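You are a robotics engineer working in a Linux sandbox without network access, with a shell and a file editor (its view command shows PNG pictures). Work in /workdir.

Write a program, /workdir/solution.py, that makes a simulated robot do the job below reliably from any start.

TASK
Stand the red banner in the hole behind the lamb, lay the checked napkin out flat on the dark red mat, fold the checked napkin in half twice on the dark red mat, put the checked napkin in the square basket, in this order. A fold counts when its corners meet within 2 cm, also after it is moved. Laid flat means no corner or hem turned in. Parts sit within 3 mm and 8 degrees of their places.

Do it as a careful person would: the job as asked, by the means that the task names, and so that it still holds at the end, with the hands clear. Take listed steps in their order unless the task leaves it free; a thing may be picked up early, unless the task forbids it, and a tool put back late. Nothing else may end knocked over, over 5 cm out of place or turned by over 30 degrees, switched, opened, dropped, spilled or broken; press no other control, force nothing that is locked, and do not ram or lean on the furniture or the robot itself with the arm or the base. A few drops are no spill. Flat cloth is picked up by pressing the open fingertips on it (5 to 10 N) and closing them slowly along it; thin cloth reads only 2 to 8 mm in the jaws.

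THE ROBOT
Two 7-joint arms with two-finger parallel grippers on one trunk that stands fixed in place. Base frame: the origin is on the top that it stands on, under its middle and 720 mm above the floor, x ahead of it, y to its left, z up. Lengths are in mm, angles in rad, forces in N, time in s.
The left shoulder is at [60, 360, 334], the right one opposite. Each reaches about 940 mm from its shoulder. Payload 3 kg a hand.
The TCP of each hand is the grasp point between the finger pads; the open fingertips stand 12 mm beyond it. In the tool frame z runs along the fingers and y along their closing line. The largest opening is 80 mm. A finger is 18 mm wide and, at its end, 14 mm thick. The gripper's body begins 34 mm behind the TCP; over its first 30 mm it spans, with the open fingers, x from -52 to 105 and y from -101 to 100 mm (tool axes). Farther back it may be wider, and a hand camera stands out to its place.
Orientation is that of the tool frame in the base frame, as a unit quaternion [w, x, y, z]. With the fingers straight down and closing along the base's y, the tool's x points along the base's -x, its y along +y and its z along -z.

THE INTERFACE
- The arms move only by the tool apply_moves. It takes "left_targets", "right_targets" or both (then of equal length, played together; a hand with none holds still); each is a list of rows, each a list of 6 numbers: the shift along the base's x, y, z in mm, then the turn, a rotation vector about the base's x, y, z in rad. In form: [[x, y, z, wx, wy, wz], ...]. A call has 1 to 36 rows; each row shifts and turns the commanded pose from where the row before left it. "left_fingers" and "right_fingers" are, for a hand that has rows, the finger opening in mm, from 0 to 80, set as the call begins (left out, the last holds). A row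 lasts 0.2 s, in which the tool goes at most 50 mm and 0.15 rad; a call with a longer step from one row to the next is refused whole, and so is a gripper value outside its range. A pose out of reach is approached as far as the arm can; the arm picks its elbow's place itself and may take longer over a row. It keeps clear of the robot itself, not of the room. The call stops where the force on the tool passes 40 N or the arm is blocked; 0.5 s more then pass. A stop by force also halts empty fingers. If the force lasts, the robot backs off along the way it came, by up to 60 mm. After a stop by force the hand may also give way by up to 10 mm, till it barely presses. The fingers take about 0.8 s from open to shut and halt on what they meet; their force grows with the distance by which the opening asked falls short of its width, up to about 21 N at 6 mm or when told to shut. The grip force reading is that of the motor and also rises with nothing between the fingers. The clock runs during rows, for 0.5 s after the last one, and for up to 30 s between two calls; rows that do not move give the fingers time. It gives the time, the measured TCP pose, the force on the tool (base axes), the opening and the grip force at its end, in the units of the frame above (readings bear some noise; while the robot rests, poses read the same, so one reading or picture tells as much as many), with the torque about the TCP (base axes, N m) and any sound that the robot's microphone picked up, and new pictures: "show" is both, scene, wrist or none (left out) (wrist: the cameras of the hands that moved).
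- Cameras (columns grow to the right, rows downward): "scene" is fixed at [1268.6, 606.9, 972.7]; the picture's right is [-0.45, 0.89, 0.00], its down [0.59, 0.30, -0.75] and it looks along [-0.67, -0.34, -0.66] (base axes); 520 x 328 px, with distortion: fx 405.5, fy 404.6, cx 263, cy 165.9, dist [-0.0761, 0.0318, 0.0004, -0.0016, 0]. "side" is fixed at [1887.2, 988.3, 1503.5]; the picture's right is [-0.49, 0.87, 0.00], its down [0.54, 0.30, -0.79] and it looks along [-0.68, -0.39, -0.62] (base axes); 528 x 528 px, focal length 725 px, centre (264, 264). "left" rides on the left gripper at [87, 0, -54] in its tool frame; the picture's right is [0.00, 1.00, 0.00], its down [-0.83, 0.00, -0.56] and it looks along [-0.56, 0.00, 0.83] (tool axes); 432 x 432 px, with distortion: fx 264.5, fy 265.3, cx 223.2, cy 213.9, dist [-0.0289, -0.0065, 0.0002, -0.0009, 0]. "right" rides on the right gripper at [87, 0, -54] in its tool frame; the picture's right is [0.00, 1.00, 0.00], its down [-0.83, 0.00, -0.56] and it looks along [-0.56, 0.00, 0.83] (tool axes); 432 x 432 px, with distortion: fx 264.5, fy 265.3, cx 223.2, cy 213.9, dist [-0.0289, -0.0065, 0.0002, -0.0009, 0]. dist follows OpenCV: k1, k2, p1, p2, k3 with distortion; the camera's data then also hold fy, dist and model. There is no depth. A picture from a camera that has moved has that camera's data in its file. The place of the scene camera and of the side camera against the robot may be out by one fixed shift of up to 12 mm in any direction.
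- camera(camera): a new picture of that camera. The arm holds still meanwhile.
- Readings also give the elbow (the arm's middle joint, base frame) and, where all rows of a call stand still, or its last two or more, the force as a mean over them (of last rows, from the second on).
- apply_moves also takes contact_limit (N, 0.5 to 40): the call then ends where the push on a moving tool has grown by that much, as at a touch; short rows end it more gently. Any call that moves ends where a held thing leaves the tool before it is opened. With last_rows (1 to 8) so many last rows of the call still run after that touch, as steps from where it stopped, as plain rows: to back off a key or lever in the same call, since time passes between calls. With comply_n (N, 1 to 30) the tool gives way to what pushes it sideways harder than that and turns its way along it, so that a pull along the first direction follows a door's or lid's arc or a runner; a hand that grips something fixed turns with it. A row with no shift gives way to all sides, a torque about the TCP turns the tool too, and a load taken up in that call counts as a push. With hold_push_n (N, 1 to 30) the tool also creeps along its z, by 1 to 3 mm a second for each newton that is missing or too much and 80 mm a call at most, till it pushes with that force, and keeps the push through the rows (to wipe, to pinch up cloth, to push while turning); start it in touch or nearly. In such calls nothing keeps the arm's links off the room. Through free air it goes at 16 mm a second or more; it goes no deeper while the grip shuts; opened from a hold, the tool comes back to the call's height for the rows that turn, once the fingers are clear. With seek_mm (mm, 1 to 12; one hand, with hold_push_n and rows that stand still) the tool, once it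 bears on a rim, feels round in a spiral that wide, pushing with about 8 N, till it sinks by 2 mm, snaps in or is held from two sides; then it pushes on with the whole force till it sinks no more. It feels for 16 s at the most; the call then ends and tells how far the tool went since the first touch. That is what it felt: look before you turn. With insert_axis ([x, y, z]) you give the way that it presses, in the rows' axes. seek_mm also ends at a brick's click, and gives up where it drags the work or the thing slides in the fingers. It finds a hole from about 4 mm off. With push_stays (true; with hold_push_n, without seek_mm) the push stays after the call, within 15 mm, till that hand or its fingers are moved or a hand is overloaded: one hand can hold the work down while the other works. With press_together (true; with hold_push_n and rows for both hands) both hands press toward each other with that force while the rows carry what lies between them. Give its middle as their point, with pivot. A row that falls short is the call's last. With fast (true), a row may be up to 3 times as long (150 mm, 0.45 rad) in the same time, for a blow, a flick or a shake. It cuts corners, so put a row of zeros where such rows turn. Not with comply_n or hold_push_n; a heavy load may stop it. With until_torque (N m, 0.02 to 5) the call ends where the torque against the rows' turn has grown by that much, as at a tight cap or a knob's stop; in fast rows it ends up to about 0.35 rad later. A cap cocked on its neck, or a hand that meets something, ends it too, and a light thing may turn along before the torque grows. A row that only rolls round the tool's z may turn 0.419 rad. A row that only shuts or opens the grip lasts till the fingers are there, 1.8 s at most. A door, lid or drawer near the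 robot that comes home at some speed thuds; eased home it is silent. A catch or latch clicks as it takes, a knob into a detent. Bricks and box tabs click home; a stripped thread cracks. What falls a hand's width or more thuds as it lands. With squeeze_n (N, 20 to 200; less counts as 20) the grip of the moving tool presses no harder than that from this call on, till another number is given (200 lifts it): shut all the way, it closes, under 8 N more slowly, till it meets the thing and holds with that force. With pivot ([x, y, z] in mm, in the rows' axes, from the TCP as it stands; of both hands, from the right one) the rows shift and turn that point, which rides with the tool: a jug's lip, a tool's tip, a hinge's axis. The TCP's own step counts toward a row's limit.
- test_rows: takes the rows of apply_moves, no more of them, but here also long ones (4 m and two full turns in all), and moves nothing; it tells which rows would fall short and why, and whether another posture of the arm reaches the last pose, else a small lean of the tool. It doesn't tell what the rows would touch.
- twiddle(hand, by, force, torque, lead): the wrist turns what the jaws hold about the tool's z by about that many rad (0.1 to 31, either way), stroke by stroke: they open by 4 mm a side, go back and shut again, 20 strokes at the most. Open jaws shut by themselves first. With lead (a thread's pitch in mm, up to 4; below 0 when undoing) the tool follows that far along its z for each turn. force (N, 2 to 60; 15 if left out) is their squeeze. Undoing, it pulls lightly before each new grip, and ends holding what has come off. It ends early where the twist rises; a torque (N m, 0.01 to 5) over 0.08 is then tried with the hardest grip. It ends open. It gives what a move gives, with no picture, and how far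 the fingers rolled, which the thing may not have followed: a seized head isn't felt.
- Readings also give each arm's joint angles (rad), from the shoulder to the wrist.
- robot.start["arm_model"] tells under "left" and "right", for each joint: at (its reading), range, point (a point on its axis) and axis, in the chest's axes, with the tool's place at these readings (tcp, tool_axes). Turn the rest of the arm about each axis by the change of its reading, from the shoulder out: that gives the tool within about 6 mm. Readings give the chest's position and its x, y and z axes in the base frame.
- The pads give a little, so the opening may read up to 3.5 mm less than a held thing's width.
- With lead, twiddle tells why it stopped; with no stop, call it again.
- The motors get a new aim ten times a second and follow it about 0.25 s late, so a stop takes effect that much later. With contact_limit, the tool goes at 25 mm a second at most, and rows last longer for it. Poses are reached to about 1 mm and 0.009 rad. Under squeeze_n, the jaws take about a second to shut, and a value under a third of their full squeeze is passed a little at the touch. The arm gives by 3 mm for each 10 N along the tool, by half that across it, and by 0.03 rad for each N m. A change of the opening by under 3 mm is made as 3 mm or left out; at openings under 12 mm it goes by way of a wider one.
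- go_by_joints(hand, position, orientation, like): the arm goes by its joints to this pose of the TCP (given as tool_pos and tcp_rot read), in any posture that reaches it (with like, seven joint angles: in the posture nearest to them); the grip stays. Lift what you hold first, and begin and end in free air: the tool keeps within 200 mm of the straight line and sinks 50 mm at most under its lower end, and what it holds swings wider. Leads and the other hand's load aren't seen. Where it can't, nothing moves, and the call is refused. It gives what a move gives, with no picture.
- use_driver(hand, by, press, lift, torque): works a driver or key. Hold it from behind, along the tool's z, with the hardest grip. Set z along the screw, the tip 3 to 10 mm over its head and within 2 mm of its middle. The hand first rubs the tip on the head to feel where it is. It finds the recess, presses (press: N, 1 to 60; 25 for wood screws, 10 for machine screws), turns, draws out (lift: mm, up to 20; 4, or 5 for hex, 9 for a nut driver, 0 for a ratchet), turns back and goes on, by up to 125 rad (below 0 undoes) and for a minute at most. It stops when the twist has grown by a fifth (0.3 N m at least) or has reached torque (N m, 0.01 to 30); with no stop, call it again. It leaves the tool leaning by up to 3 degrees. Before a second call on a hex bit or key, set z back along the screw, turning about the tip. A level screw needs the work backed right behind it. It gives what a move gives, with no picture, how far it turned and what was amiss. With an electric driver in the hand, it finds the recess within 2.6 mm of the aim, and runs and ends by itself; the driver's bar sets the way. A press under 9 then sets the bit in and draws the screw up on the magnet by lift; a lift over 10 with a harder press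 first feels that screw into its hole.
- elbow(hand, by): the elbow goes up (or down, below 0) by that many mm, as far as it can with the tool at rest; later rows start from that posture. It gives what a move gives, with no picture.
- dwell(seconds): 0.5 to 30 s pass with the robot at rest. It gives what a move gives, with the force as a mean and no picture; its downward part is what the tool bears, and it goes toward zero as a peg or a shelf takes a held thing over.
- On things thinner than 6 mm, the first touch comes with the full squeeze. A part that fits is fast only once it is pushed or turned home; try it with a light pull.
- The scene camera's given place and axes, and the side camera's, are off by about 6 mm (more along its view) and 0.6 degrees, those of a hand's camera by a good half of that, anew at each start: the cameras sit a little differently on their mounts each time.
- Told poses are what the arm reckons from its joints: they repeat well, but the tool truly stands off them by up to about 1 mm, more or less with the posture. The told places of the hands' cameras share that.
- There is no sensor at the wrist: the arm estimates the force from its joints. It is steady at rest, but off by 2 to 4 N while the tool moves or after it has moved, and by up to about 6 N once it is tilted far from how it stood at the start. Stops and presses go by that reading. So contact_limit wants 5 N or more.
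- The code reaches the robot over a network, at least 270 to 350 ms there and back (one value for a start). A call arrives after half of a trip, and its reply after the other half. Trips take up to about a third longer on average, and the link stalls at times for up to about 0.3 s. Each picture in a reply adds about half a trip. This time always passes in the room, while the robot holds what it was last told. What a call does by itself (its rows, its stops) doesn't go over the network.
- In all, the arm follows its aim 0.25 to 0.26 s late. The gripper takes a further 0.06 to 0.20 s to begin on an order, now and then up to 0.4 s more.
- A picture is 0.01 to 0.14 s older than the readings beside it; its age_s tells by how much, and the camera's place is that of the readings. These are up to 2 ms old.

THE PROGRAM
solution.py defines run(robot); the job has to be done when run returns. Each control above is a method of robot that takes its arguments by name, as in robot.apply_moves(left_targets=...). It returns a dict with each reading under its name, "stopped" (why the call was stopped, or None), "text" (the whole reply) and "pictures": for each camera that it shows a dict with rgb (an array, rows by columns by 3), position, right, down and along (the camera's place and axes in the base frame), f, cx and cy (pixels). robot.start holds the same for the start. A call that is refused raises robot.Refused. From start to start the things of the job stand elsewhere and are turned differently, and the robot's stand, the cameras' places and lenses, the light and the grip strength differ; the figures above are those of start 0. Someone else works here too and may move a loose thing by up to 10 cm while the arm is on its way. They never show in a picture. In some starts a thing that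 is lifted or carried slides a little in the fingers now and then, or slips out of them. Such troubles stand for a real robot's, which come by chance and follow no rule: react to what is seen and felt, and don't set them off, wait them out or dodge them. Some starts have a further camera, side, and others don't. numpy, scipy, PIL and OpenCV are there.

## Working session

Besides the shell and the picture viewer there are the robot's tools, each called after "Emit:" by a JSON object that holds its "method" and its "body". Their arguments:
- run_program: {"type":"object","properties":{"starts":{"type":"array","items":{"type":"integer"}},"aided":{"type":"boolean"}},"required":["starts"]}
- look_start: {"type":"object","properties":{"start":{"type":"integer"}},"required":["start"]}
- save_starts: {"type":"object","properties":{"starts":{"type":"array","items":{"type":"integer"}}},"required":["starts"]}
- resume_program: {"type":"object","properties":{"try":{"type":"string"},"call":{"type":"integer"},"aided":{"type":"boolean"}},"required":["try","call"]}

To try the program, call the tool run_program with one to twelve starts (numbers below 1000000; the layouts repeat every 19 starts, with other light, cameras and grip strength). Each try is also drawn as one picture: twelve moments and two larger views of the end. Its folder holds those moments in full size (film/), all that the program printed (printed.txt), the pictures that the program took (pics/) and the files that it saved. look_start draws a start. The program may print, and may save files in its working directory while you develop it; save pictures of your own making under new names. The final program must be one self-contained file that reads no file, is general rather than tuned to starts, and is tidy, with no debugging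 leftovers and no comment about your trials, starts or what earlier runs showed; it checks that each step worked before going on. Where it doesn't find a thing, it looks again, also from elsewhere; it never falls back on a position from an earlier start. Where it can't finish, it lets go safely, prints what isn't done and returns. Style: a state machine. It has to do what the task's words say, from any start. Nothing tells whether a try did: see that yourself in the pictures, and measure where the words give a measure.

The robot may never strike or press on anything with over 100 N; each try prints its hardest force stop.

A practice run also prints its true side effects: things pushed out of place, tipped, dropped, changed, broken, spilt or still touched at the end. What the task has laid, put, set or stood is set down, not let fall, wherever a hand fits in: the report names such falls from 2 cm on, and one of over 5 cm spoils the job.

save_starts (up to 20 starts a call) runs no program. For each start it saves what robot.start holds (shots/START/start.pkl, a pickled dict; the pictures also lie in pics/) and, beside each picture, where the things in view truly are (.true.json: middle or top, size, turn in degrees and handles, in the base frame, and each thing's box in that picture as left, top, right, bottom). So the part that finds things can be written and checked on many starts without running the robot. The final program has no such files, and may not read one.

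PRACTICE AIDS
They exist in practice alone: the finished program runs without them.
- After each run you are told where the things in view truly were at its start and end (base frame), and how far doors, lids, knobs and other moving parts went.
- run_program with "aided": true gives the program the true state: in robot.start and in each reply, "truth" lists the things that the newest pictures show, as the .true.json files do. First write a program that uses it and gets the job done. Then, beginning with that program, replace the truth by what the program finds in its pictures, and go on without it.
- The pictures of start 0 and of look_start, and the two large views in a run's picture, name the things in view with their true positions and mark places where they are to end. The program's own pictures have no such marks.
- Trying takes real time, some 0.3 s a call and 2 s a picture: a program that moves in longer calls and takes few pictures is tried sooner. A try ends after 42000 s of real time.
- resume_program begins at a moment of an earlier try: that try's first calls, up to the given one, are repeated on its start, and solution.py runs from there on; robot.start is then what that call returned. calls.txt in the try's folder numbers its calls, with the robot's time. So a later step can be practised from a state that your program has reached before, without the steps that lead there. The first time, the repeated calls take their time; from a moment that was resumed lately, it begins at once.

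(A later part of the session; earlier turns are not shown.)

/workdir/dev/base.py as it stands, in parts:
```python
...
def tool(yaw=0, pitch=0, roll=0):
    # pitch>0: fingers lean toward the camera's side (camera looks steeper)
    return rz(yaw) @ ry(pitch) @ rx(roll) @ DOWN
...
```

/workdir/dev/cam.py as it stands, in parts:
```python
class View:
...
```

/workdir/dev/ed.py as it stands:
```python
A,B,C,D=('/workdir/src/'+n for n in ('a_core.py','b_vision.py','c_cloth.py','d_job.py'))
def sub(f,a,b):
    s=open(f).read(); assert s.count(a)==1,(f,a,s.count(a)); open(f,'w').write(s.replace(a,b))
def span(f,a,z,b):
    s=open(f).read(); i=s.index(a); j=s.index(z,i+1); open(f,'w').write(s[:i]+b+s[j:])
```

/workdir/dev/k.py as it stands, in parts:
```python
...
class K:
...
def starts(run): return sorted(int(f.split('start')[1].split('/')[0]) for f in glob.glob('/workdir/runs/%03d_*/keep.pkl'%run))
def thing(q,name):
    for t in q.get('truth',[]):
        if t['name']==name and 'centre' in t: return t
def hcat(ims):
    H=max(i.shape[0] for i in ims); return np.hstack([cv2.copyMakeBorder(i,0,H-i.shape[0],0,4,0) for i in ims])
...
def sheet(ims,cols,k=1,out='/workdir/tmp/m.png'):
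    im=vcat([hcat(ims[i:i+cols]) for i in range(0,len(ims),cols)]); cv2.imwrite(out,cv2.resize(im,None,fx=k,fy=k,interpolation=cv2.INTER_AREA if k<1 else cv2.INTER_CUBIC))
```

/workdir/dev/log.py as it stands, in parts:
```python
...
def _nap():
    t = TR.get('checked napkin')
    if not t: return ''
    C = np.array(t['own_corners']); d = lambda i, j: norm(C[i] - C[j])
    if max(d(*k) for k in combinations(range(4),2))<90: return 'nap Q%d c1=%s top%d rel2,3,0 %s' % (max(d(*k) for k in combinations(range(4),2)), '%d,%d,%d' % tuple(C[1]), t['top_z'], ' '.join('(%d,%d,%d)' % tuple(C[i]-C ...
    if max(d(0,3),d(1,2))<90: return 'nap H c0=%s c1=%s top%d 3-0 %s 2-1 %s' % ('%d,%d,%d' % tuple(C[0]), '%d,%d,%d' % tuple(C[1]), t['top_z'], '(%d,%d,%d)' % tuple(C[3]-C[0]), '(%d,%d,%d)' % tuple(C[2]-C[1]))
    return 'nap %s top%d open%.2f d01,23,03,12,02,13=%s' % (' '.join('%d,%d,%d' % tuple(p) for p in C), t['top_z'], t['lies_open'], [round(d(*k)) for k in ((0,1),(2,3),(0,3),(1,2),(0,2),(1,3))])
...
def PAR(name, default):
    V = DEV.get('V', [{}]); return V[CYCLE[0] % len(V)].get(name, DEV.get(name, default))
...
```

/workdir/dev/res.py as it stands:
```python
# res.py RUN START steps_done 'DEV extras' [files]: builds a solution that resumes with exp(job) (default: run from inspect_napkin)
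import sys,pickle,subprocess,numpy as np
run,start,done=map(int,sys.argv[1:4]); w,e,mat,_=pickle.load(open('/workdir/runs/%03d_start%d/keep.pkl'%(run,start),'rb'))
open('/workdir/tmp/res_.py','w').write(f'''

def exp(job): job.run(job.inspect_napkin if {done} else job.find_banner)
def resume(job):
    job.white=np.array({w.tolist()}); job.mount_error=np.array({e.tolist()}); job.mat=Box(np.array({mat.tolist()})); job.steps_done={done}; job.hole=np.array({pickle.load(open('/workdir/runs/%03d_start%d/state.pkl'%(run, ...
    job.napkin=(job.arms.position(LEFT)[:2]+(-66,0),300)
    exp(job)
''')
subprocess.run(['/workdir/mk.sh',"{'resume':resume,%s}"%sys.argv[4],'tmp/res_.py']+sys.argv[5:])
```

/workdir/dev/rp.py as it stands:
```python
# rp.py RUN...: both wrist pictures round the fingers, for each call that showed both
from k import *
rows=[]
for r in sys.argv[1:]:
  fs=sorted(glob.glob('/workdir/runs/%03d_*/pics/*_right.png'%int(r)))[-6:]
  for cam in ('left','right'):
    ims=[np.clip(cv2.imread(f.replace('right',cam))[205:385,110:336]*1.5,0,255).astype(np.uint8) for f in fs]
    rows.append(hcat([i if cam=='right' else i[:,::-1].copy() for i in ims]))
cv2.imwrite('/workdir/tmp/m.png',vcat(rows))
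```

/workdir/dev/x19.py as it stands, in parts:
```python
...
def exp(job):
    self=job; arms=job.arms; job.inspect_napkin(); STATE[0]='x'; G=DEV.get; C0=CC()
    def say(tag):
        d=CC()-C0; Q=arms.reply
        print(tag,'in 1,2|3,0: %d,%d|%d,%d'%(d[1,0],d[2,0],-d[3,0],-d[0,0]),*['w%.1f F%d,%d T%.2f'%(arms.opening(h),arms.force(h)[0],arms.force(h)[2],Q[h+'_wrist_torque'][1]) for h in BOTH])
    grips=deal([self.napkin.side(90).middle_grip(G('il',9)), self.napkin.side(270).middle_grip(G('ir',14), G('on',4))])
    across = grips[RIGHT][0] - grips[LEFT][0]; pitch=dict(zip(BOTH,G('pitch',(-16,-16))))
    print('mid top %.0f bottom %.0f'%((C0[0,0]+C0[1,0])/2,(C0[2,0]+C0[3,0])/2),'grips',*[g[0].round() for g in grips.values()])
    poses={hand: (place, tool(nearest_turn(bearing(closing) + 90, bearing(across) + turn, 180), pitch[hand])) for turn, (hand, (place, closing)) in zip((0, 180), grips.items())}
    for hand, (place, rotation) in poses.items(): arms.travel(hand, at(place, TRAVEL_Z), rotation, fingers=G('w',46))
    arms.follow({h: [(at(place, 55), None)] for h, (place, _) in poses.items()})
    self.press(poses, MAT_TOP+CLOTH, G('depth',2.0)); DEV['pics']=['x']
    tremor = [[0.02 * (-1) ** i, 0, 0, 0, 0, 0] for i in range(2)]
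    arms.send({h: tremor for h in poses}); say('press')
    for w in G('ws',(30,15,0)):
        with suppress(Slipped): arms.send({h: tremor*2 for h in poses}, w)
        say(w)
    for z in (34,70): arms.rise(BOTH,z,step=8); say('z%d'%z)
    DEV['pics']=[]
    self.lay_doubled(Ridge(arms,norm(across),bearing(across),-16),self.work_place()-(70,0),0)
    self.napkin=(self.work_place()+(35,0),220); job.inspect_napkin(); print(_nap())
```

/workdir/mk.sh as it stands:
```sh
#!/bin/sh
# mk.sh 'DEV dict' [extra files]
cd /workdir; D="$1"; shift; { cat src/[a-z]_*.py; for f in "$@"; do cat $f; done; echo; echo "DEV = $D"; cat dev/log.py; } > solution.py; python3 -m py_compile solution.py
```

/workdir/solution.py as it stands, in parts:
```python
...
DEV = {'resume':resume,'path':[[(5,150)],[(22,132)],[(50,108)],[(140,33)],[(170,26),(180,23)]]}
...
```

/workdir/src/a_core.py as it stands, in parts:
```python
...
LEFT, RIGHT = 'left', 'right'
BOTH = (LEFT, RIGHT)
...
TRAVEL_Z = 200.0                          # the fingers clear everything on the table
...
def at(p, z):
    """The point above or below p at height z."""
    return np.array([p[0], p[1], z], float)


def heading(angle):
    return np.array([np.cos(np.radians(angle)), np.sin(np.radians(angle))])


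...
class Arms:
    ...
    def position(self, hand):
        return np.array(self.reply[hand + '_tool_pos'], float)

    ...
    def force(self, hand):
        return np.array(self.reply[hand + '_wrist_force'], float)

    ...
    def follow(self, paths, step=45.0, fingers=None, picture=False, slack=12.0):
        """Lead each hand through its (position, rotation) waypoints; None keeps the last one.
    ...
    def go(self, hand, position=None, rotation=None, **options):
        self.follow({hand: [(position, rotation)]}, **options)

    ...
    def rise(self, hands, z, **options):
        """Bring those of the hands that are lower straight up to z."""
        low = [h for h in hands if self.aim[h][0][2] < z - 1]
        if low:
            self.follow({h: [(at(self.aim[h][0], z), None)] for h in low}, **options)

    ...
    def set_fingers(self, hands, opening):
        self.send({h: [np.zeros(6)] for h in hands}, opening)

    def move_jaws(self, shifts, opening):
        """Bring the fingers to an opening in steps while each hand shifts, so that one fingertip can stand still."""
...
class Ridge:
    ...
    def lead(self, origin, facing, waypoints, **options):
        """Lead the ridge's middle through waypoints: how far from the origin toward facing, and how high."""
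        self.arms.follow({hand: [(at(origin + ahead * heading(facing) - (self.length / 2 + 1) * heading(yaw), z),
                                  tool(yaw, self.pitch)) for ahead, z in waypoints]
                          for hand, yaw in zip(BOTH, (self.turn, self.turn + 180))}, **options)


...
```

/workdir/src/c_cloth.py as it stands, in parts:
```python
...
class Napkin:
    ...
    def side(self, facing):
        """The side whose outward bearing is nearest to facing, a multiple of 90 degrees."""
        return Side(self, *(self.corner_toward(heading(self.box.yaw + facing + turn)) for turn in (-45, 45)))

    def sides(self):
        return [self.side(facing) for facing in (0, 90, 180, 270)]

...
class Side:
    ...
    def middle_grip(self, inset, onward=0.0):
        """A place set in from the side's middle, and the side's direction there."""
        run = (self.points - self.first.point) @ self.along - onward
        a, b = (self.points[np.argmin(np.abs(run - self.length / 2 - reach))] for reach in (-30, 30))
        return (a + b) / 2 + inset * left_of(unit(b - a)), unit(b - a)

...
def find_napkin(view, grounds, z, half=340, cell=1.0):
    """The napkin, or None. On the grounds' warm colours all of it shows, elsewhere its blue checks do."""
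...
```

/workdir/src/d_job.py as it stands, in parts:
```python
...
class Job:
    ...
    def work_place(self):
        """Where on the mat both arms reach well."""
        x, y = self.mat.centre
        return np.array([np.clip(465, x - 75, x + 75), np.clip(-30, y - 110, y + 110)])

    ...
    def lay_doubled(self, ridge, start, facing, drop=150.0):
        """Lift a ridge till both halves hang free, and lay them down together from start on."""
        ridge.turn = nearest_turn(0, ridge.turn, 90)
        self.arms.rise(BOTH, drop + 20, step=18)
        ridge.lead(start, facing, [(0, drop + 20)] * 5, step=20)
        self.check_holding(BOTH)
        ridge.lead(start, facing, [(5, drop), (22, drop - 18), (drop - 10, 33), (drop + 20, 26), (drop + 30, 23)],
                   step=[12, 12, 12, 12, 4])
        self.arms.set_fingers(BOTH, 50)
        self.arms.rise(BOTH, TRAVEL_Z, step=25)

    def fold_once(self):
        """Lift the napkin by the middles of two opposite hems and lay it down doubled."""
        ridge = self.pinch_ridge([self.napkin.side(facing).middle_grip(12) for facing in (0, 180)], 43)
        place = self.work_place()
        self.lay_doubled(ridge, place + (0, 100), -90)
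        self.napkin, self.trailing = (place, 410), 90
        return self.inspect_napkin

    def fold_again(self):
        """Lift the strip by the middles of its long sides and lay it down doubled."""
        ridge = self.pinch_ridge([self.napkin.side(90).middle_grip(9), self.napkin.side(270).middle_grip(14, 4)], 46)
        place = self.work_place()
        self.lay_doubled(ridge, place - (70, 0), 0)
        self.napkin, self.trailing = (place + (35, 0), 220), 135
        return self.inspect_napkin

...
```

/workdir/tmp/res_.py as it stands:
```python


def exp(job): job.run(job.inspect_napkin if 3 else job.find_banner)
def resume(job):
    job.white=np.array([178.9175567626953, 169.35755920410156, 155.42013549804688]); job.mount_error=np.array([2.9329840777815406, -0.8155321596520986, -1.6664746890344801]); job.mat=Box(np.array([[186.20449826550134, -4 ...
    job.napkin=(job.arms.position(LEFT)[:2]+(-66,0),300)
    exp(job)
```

View /workdir/tmp/m.png

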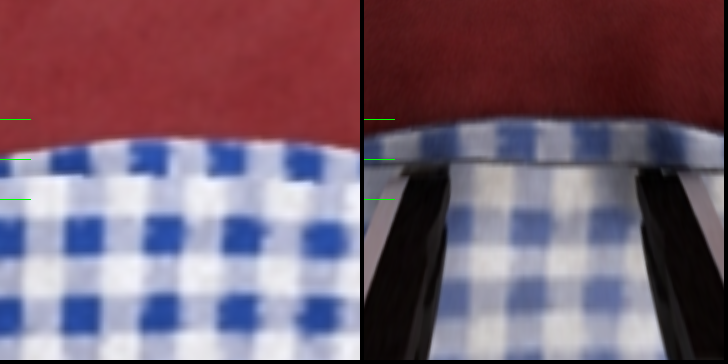

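```bash
cd /workdir/dev; cat > bias.py <<'E'
from k import *
for run in sys.argv[1:]:
  for s in starts(int(run)):
    try: k=K(int(run),s)
    except Exception: continue
    out=[]
    for n,st,q in k.keep:
        t=thing(q,'checked napkin')
        if st!='inspect_napkin' or not t or t['lies_open']<.96: continue
        v=View(q,k.white,k.err); N=find_napkin(v,[k.mat],5.3); C=np.array(t['own_corners'])[:,:2]
        d=np.array([min((x.first.point-c for x in N.sides()),key=norm) for c in C])
        out.append('%s h%d'%(d.mean(0),v.origin[2])); break
    print(s,*out,k.err,end=' | ')
E
python3 bias.py 31 38 45 75
```

```text
101 [-0.7  0.   1.4] | 102 [ 0.3  1.6 -2.8] | 109 [ 1.5 -0.1 -2.2] | 110 [-1.  -3.5] h380 [ 1.4 -0.5  2.5] | 112 [-0.4  2.2] h378 [-3.2  3.3  3.1] | 113 [0.  1.5] h383 [ 0.5  1.2 -0.8] | 114 [-0.4  0.8] h388 [ 4.5 -0.5 -5.7] | 115 [-0.4 -0.6] h376 [-4.2 -1.   4.3] | 116 [ 0.1 -0.3] h372 [-5.2  4.1  8.6] | 117 [-2.3 -2. ] h386 [ 3.3  1.  -4.3] | 118 [-1.3 -0.8] h387 [ 5.2  1.7 -4. ] | 120 [-2.3  0.5] h383 [ 0.1 -2.7 -0.6] | 119 [-1.4 -1.9] h373 [-3.8  0.5  8.1] | 121 [-1.2  0. ] h383 [ 1.7 -3.5 -0.6] | 122 [-0.4 -0.3] h378 [-4.8  0.9  1.5] | 123 [ 1.7  0.3 -2.8] | 124 [ 0.2 -2.2] h376 [-1.6  4.5  5.9] | 125 [-1.9 -0.2] h389 [ 4.9  2.1 -5.6] | 126 [0.9 3.3] h378 [-0.7  0.   3.3] | 127 [-2.1 -2. ] h384 [ 2.9 -0.8 -1.7] | 128 [ 1.2 -0.1] h378 [-3.8 -0.3  2.3] | 129 [-3.1  0.6] h377 [-1.7  2.9  4.6] | 
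```

```bash
cd /workdir/dev; python3 - <<'E'
from ed import *
span(D,"        ridge.lead(start, facing, [(5, drop)","        self.arms.rise(BOTH, TRAVEL_Z, step=25)\n\n    def fold_once",'''        descent = drop * np.array([(0.07, 1.03), (0.47, 0.88), (0.8, 0.67), (1.1, 0.39)])
        ridge.lead(start, facing, [*descent, (drop + 45, 30), (drop + 65, 24), (drop + 75, PAR('zlay',22))],
                   step=[14] * 6 + [4])
        self.arms.move_jaws({h: at(PAR('fwd',10) * heading(facing), 0) for h in BOTH}, 28)
''')
sub(D,"place + (0, 100), -90)","place + (0, 145), -90)")
sub(D,"middle_grip(9), self.napkin.side(270).middle_grip(14, 4)]","middle_grip(PAR('il',4)), self.napkin.side(270).middle_grip(PAR('ir',8))]")
sub(D,"self.lay_doubled(ridge, place - (70, 0), 0)","self.lay_doubled(ridge, place - (100, 0), 0)")
sub(D,"(place + (35, 0), 220), 135","(place + (60, 0), 220), 135")
sub('x19.py',"self.work_place()-(70,0)","self.work_place()-(100,0)")
E
cd ..; python3 dev/res.py 75 127 3 "'il':4,'ir':8,'on':0" dev/x19.py
```

```text
(no output)
```

Emit:
{"method": "resume_program", "body": {"try": "075_start127", "call": 63, "aided": true}}

```text
start 127: the program ran to its end; ended at 250 s after 21 calls; force stops 0; side effects: none; picture: runs/080_start127/film.png
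truly, at the start (base frame, mm): plaster lamb middle [285.0, 226.0, 40.0], turned -171.0 degrees; easter banner middle [445.0, 206.0, 73.0], turned -69.0 degrees; checked napkin middle [599.0, 322.0, 11.0], its own corners [[504.0, 440.0, 1.0], [507.0, 224.0, 1.0], [690.0, 192.0, 1.0], [683.0, 427.0, 1.0]], 48% lying open; dark red mat top [447.0, -157.0, 4.0], turned -90.0 degrees; square basket top [361.0, 413.0, 5.0], turned -90.0 degrees; square basket middle [361.0, 413.0, 15.0], turned -90.0 degrees; banner block middle [435.0, 232.0, 12.0], turned -69.0 degrees; white egg middle [546.0, 742.0, 71.0], turned 0.0 degrees; dark red mat middle [447.0, -157.0, 2.0], turned -90.0 degrees; white egg middle [494.0, 794.0, 71.0], turned 0.0 degrees; dye bowl middle [290.0, 750.0, 80.0], turned 0.0 degrees; boiled egg tray middle [520.0, 820.0, 50.0], turned 90.0 degrees
truly, at the end (base frame, mm): plaster lamb middle [285.0, 226.0, 40.0], turned -171.0 degrees; easter banner middle [354.0, 223.0, 71.0], turned -21.0 degrees; checked napkin middle [532.0, -50.0, 8.0], its own corners [[469.0, 35.0, 5.0], [458.0, 17.0, 8.0], [456.0, 13.0, 8.0], [463.0, 21.0, 5.0]], 28% lying open; dark red mat top [447.0, -157.0, 4.0], turned -90.0 degrees; square basket top [361.0, 413.0, 5.0], turned -90.0 degrees; dark red mat middle [447.0, -157.0, 2.0], turned -90.0 degrees; small t-shirt middle [369.0, -584.0, 52.0], its own corners (two of the hem, then the upper outer ends) [[479.0, -559.0, 55.0], [476.0, -634.0, 49.0], [397.0, -651.0, 51.0], [400.0, -521.0, 52.0]], the middle of its top edge [480.0, -582.0, 51.0], 29% lying open; folded t-shirt middle [376.0, -582.0, 31.0], turned -89.0 degrees; folded t-shirt middle [387.0, -589.0, 10.0], turned -91.0 degrees; banner block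 middle [435.0, 232.0, 12.0], turned -69.0 degrees
mid top 476 bottom 468 grips [471.  -1.] [ 464. -137.]
press in 1,2|3,0: 0,0|0,0 w45.6 F0,2 T0.29 w46.1 F-2,5 T-0.02
30 in 1,2|3,0: 5,6|6,6 w29.0 F0,3 T0.26 w30.8 F0,5 T0.08
15 in 1,2|3,0: 13,14|13,13 w14.4 F0,3 T0.24 w14.8 F0,6 T0.04
0 in 1,2|3,0: 14,17|17,17 w2.4 F0,3 T0.26 w2.2 F0,5 T0.17
z34 in 1,2|3,0: 15,18|18,20 w2.4 F0,-1 T0.08 w2.2 F-1,0 T0.10
z70 in 1,2|3,0: 32,35|34,38 w2.4 F0,-2 T0.30 w2.2 F0,0 T-0.15
nap Q25 c1=458,17,8 top33 rel2,3,0 (-2,-4,0) (5,4,-3) (11,18,-3)
[0.52/7,11] [0.28/26] t=250 real 113
```

```bash
cd /workdir/dev; R=$(ls ../runs | tail -1 | cut -c1-3); python3 rp.py $R; cp ../tmp/m.png ../tmp/a.png; python3 - <<E
from k import *
f=sorted(glob.glob('/workdir/runs/${R}_*/pics/*_left.png'))[-1]
cv2.imwrite('/workdir/tmp/m.png',hcat([cv2.imread('/workdir/tmp/a.png'),cv2.imread(f)[0:300,80:360]]))
E
```

```text
(no output)
```

View /workdir/tmp/m.png

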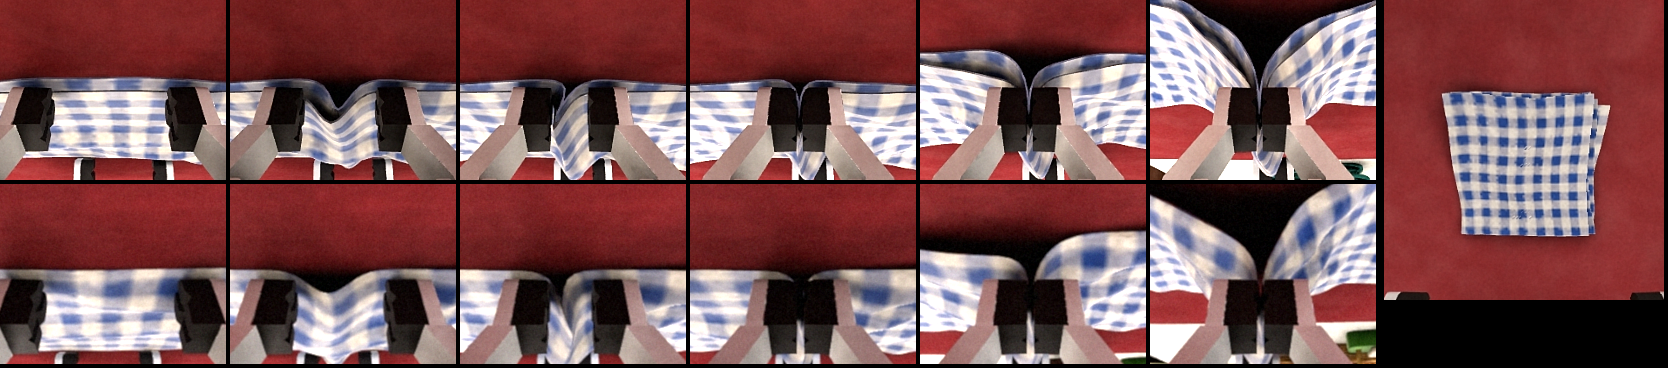

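```bash
cd /workdir; cat > dev/x21.py <<'E'

def exp(job):
    arms=job.arms; STATE[0]='x'; DEV['pics']=['x']; G=DEV.get
    p=arms.position(LEFT)[:2].copy(); back=heading(28)
    def say(t): print(t,_nap()[4:],'F%d'%arms.force(LEFT)[2],'z%.1f'%arms.position(LEFT)[2])
    arms.go(LEFT,at(p+10*back,66),tool(28,5),step=15); say('free')
    for d,z,w in G('pats'):
        arms.follow({LEFT:[(at(p+d*back,66),None),(None,None),(None,None),(None,None)]},fingers=12)
        arms.follow({LEFT:[(at(p+d*back,z+8),None),(at(p+d*back,z),None),(None,None)]},step=[10,2,1]); say('down')
        arms.set_fingers([LEFT],w)
        arms.go(LEFT,at(p+d*back,66),step=15); say('up')
E
python3 dev/res.py 75 129 4 "'pats':[(15,25,44),(0,24,30)]" dev/x21.py
```

```text
(no output)
```

Emit:
{"method": "resume_program", "body": {"try": "076_start129", "call": 92, "aided": true}}

```text
start 129: the program ran to its end; ended at 319 s after 9 calls; force stops 0; side effects: none; picture: runs/081_start129/film.png
truly, at the start (base frame, mm): plaster lamb middle [286.0, 211.0, 40.0], turned -159.0 degrees; easter banner middle [460.0, 209.0, 73.0], turned -105.0 degrees; checked napkin middle [599.0, 322.0, 11.0], its own corners [[504.0, 440.0, 1.0], [507.0, 224.0, 1.0], [690.0, 192.0, 1.0], [683.0, 427.0, 1.0]], 48% lying open; dark red mat top [432.0, -155.0, 4.0], turned -90.0 degrees; square basket top [361.0, 413.0, 5.0], turned -90.0 degrees; square basket middle [361.0, 413.0, 15.0], turned -90.0 degrees; white egg middle [546.0, 742.0, 71.0], turned 0.0 degrees; dye bowl middle [290.0, 750.0, 80.0], turned 0.0 degrees; banner block middle [467.0, 235.0, 12.0], turned -105.0 degrees; white egg middle [494.0, 794.0, 71.0], turned 0.0 degrees; dark red mat middle [432.0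, -155.0, 2.0], turned -90.0 degrees; boiled egg tray middle [520.0, 820.0, 50.0], turned 90.0 degrees
truly, at the end (base frame, mm): plaster lamb middle [286.0, 211.0, 40.0], turned -159.0 degrees; easter banner middle [352.0, 216.0, 71.0], turned -24.0 degrees; checked napkin middle [375.0, 411.0, 13.0], its own corners [[284.0, 377.0, 8.0], [283.0, 369.0, 16.0], [284.0, 367.0, 7.0], [290.0, 366.0, 6.0]], 26% lying open; dark red mat top [432.0, -155.0, 4.0], turned -90.0 degrees; square basket top [361.0, 413.0, 5.0], turned -90.0 degrees; square basket middle [361.0, 413.0, 15.0], turned -90.0 degrees; banner block middle [467.0, 235.0, 12.0], turned -105.0 degrees; small t-shirt middle [369.0, -584.0, 52.0], its own corners (two of the hem, then the upper outer ends) [[479.0, -559.0, 55.0], [476.0, -634.0, 49.0], [397.0, -651.0, 51.0], [400.0, -521.0, 52.0]], the middle of its top edge [480.0, -582.0, 51.0], 29% lying open; folded t-shirt middle [376.0, -582.0, 31.0], turned -89.0 degrees; folded t-shirt middle [387.0, -589.0, 10.0], turned -91.0 degrees; dye bowl middle [290.0, 750.0, 80.0], turned 0.0 degrees; white egg middle [546.0, 742.0, 71.0], turned 0.0 degrees; dark red mat middle [432.0, -155.0, 2.0], turned -90.0 degrees
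free Q21 c1=286,368,29 top34 rel2,3,0 (1,-2,-14) (6,3,-20) (2,6,-13) F-1 z66.1
down Q15 c1=285,371,19 top32 rel2,3,0 (0,-3,-9) (6,-4,-13) (-1,8,-13) F1 z25.8
up Q13 c1=283,370,17 top32 rel2,3,0 (1,-3,-10) (7,-4,-11) (1,8,-9) F-1 z66.3
down Q13 c1=283,369,13 top32 rel2,3,0 (0,-2,-3) (7,-3,-7) (0,9,-7) F1 z24.1
up Q12 c1=283,369,16 top32 rel2,3,0 (1,-2,-9) (7,-3,-10) (1,8,-8) F1 z66.4
t=319 real 58
```

```bash
cd /workdir/dev; R=$(ls ../runs | tail -1 | cut -c1-3); python3 - <<E
from k import *
fs=sorted(glob.glob('/workdir/runs/${R}_*/pics/*_left.png'))[-11:]
sheet([np.clip(cv2.imread(fs[i])[110:390,100:340]*1.4,0,255).astype(np.uint8) for i in (0,2,3,4,6,7,8) if i<len(fs)] if len(fs)<11 else [np.clip(cv2.imread(f)[110:390,100:340]*1.4,0,255).astype(np.uint8) for f in (fs[-9],fs[-7],fs[-6],fs[-5],fs[-3],fs[-1])],7)
E
```

```text
(no output)
```

View /workdir/tmp/m.png

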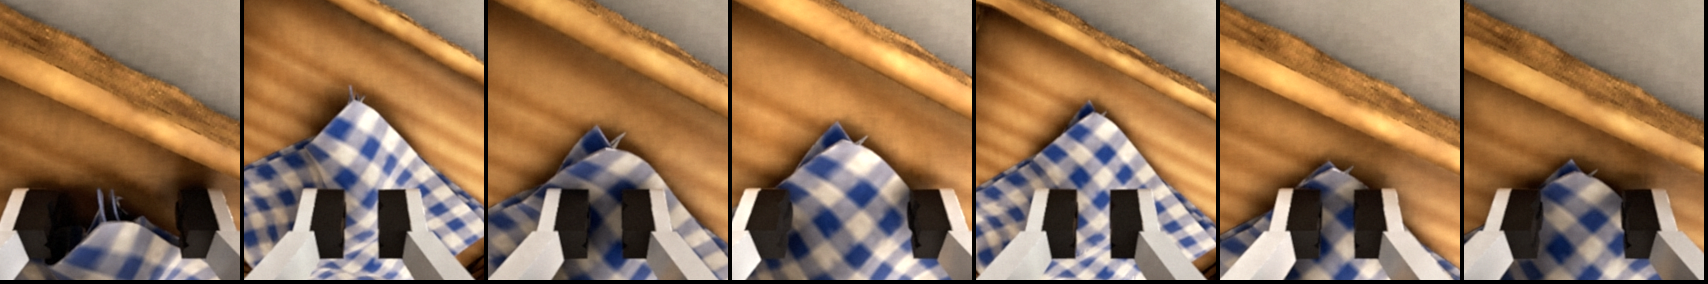

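```bash
cd /workdir; ls; wc -l src/*.py; cat src/a_core.py
```

```text
__pycache__
dev
mk.sh
pics
runs
shots
solution.py
src
start0
tmp
  259 src/a_core.py
  330 src/b_vision.py
  125 src/c_cloth.py
  453 src/d_job.py
 1167 total
"""Stand the banner behind the lamb, spread the napkin, fold it twice and put it in the basket.

A state machine: each state looks, acts, checks the outcome and names the next state.
All looking is done with the left hand's camera. Lengths are in mm, angles in degrees.
"""
from collections import Counter
from contextlib import suppress
from itertools import combinations, permutations

import cv2
import numpy as np
from scipy import ndimage
from scipy.spatial.transform import Rotation

LEFT, RIGHT = 'left', 'right'
BOTH = (LEFT, RIGHT)
UP = np.array([0.0, 0.0, 1.0])

# The robot
SHOULDER = {LEFT: np.array([60.0, 360.0]), RIGHT: np.array([60.0, -360.0])}
MAX_REACH = 780.0                         # from under the shoulder, with the fingers down
CAMERA_IN_TOOL = np.array([87.0, 0.0, -54.0])
CAMERA_TILT = 34.0                        # between the camera's view and the fingers
PADS_IN_TOOL = np.array([1.2, 0.0, 1.7])  # midway between the open pads' outlines
PADS_APART = 89.0
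RIGHT_REST = np.array([480.0, -480.0, 300.0])
LANE_X = 635.0                            # the free strip along the table's far edge
TRAVEL_Z = 200.0                          # the fingers clear everything on the table

# The things
MAT_SIZE, MAT_TOP = (520.0, 600.0), 4.0
BASKET_SIDE, BASKET_RIM, BASKET_FLOOR = 220.0, 30.0, 5.0
HOLE_RADIUS, HOLE_TOP, HOLE_DEPTH = 4.6, 22.0, 17.0
POLE_RADIUS, POLE_LENGTH = 4.0, 131.0     # from the foot to the middle of the ball
BALL_RADIUS, BALL_HEIGHT = 5.0, 138.0
CROSS_OUT, CROSS_HEIGHT = 20.0, 111.0     # the flag's cross, out from under the ball
BLOCK_TOP, BLOCK_LEAN = 24.0, 3.5         # in its block the banner leans toward its flag
GRIP_BELOW_BALL, POLE_PITCH = 18.0, 20.0  # how the hand holds the pole
NAPKIN_SIDE, CLOTH = 300.0, 1.3


class Setback(Exception):
    """A step did not work as planned; the state machine decides how to go on."""


class Slipped(Setback):
    """The robot stopped because something left the fingers."""


# ---------------------------------------------------------------- geometry

def norm(v):
    return float(np.linalg.norm(v))


def unit(v):
    return np.asarray(v, float) / max(norm(v), 1e-9)


def at(p, z):
    """The point above or below p at height z."""
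    return np.array([p[0], p[1], z], float)


def heading(angle):
    return np.array([np.cos(np.radians(angle)), np.sin(np.radians(angle))])


def bearing(v):
    return float(np.degrees(np.arctan2(v[1], v[0])))


def nearest_turn(angle, near, period=360.0):
    return (angle - near + period / 2) % period - period / 2 + near


def angle_between(a, b):
    return float(np.degrees(np.arccos(np.clip(unit(a) @ unit(b), -1, 1))))


def resample(path, step):
    """Points along a path, a step apart."""
    run = np.r_[0, np.cumsum(np.linalg.norm(np.diff(path, axis=0), axis=1))]
    return np.stack([np.interp(np.arange(0, run[-1], step), run, c) for c in path.T], 1)


def turn_onto(a, b):
    """The smallest rotation that takes direction a to direction b."""
    axis = unit(np.cross(a, b))
    return Rotation.from_rotvec(axis * np.radians(angle_between(a, b))).as_matrix()


def tool(yaw=0.0, pitch=0.0, roll=0.0):
    """Fingers down and closing across the yaw's heading; pitch leans the wrist along it."""
    turn = Rotation.from_euler('ZYX', [yaw, pitch, roll], degrees=True).as_matrix()
    return turn @ np.diag([-1.0, 1.0, -1.0])


def easy_yaw(hand, place):
    """The middle of the yaws that a hand can take over a place."""
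    return bearing(place[:2] - SHOULDER[hand]) + (-45 if hand == LEFT else 45)


def reach(hand, place):
    return norm(place[:2] - SHOULDER[hand])


def can_press(hand, place):
    """Close to its shoulder an arm does not press steadily."""
    return 460 < reach(hand, place) < MAX_REACH


# ---------------------------------------------------------------- arms

class Arms:
    """Moves the hands through absolute poses and keeps the latest readings."""

    MAX_ROWS, MAX_TURN = 36, 0.13

    def __init__(self, robot):
        self.robot = robot
        self.reply = robot.start
        self.aim = {}
        self.forget_aims(BOTH)

    def forget_aims(self, hands):
        self.aim.update({h: (self.position(h), self.rotation(h)) for h in hands})

    def position(self, hand):
        return np.array(self.reply[hand + '_tool_pos'], float)

    def rotation(self, hand):
        w, x, y, z = self.reply[hand + '_tcp_rot']
        return Rotation.from_quat([x, y, z, w]).as_matrix()

    def opening(self, hand):
        return float(self.reply[hand + '_gripper_width'])

    def force(self, hand):
        return np.array(self.reply[hand + '_wrist_force'], float)

    def send(self, rows, fingers=None, **options):
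        """One call of rows for each hand; raises Setback if it ends early."""
        for hand in rows:
            options[hand + '_targets'] = [[float(x) for x in row] for row in rows[hand]]
            if fingers is not None:
                options[hand + '_fingers'] = float(fingers)
        try:
            self.reply = self.robot.apply_moves(**options)
        except self.robot.Refused as refusal:
            self.forget_aims(rows)
            raise Setback(f'a move was refused: {refusal}') from None
        if self.reply['stopped']:
            self.forget_aims(rows)
            kind = Slipped if 'left the tool' in self.reply['stopped'] else Setback
            raise kind(self.reply['stopped'].split(';')[0])

    def follow(self, paths, step=45.0, fingers=None, picture=False, slack=12.0):
        """Lead each hand through its (position, rotation) waypoints; None keeps the last one.

        step is the length of a row: one number, or one for each waypoint.
        """
        aim = {h: self.aim[h] for h in paths}
        rows = {h: [] for h in paths}
        legs = list(zip(*paths.values()))
        for leg, length in zip(legs, np.broadcast_to(step, len(legs))):
            change = {}
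            for hand, (p, r) in zip(paths, leg):
                p0, r0 = aim[hand]
                aim[hand] = (p0 if p is None else np.array(p, float), r0 if r is None else r)
                turn = Rotation.from_matrix(aim[hand][1] @ r0.T).as_rotvec()
                change[hand] = np.r_[aim[hand][0] - p0, turn]
            need = max(max(norm(c[:3]) / length, norm(c[3:]) / self.MAX_TURN) for c in change.values())
            count = max(1, int(np.ceil(need)))
            for hand in paths:
                rows[hand] += [change[hand] / count] * count
        total = len(next(iter(rows.values())))
        for first in range(0, total, self.MAX_ROWS):
            last = first + self.MAX_ROWS
            options = {'show': 'wrist'} if picture and last >= total else {}
            self.send({h: r[first:last] for h, r in rows.items()}, None if first else fingers, **options)
        self.aim.update(aim)
        for hand, (p, r) in aim.items():
            askew = Rotation.from_matrix(r @ self.rotation(hand).T).magnitude()
            if norm(p - self.position(hand)) > slack or askew > 0.1:
                self.forget_aims(paths)
                raise Setback(f'the {hand} hand fell short of its aim')

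    def go(self, hand, position=None, rotation=None, **options):
        self.follow({hand: [(position, rotation)]}, **options)

    def shift(self, shifts, **options):
        self.follow({h: [(self.aim[h][0] + d, None)] for h, d in shifts.items()}, **options)

    def rise(self, hands, z, **options):
        """Bring those of the hands that are lower straight up to z."""
        low = [h for h in hands if self.aim[h][0][2] < z - 1]
        if low:
            self.follow({h: [(at(self.aim[h][0], z), None)] for h in low}, **options)

    def travel(self, hand, position, rotation, **options):
        """Go to a pose over the top of everything on the table, turning the way the wrist can."""
        poses = self.aim[hand], (position, rotation)
        here, there = (at(p, max(p[2], TRAVEL_Z)) for p, _ in poses)
        yaws = [nearest_turn(bearing(r[:, 1]) - 90, easy_yaw(hand, p)) for p, r in poses]
        midway = [((here + there) / 2, tool(np.mean(yaws)))] if np.ptp(yaws) > 150 else []
        self.follow({hand: [(here, None), *midway, (there, rotation), (position, None), (None, None)]}, **options)

    def raise_elbow(self, hand):
        if abs(self.reply[hand + '_joint angles'][2]) > 0.6:
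            with suppress(self.robot.Refused):
                self.reply = self.robot.elbow(hand=hand, by=200)

    def untwist(self, hand):
        """Bring an arm that has wound itself up back to the posture that it began in."""
        start, joints = self.robot.start, np.array(self.reply[hand + '_joint angles'])
        if abs(joints[2]) > 1.2 or abs(joints[6] + np.pi / 4) > 2.7:
            with suppress(Setback):
                self.rise([hand], 300)
            with suppress(self.robot.Refused):
                self.reply = self.robot.go_by_joints(
                    hand=hand, position=list(at(SHOULDER[hand] + (420, 0), 300)), orientation=[0, 0, 1, 0],
                    like=list(start[hand + '_joint angles']))
            self.forget_aims([hand])

    def set_fingers(self, hands, opening):
        self.send({h: [np.zeros(6)] for h in hands}, opening)

    def move_jaws(self, shifts, opening):
        """Bring the fingers to an opening in steps while each hand shifts, so that one fingertip can stand still."""
        now = max(self.opening(h) for h in shifts)
        steps = max(1, int(abs(opening - now) / 11.5))
        for width in np.linspace(now, opening, steps + 1)[1:]:
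            with suppress(Slipped):
                self.follow({h: [(self.aim[h][0] + d / steps, None), (None, None)] for h, d in shifts.items()},
                            fingers=width)


class Ridge:
    """Both hands, back to back, with a ridge of cloth between them; turn is the bearing from left to right."""

    def __init__(self, arms, length, turn, pitch):
        self.arms, self.length, self.turn, self.pitch = arms, length, turn, pitch

    def lead(self, origin, facing, waypoints, **options):
        """Lead the ridge's middle through waypoints: how far from the origin toward facing, and how high."""
        self.arms.follow({hand: [(at(origin + ahead * heading(facing) - (self.length / 2 + 1) * heading(yaw), z),
                                  tool(yaw, self.pitch)) for ahead, z in waypoints]
                          for hand, yaw in zip(BOTH, (self.turn, self.turn + 180))}, **options)


def towing(path, course, trail=80.0, step=15.0):
    """Points along a path, each with the bearing of a thing that trails behind it."""
    path = np.array(path, float)
    tail = path[0] - trail * heading(course)
    for point in resample(path, step)[1:]:
        course = bearing(point - tail)
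        tail = point - trail * heading(course)
        yield point, course
```

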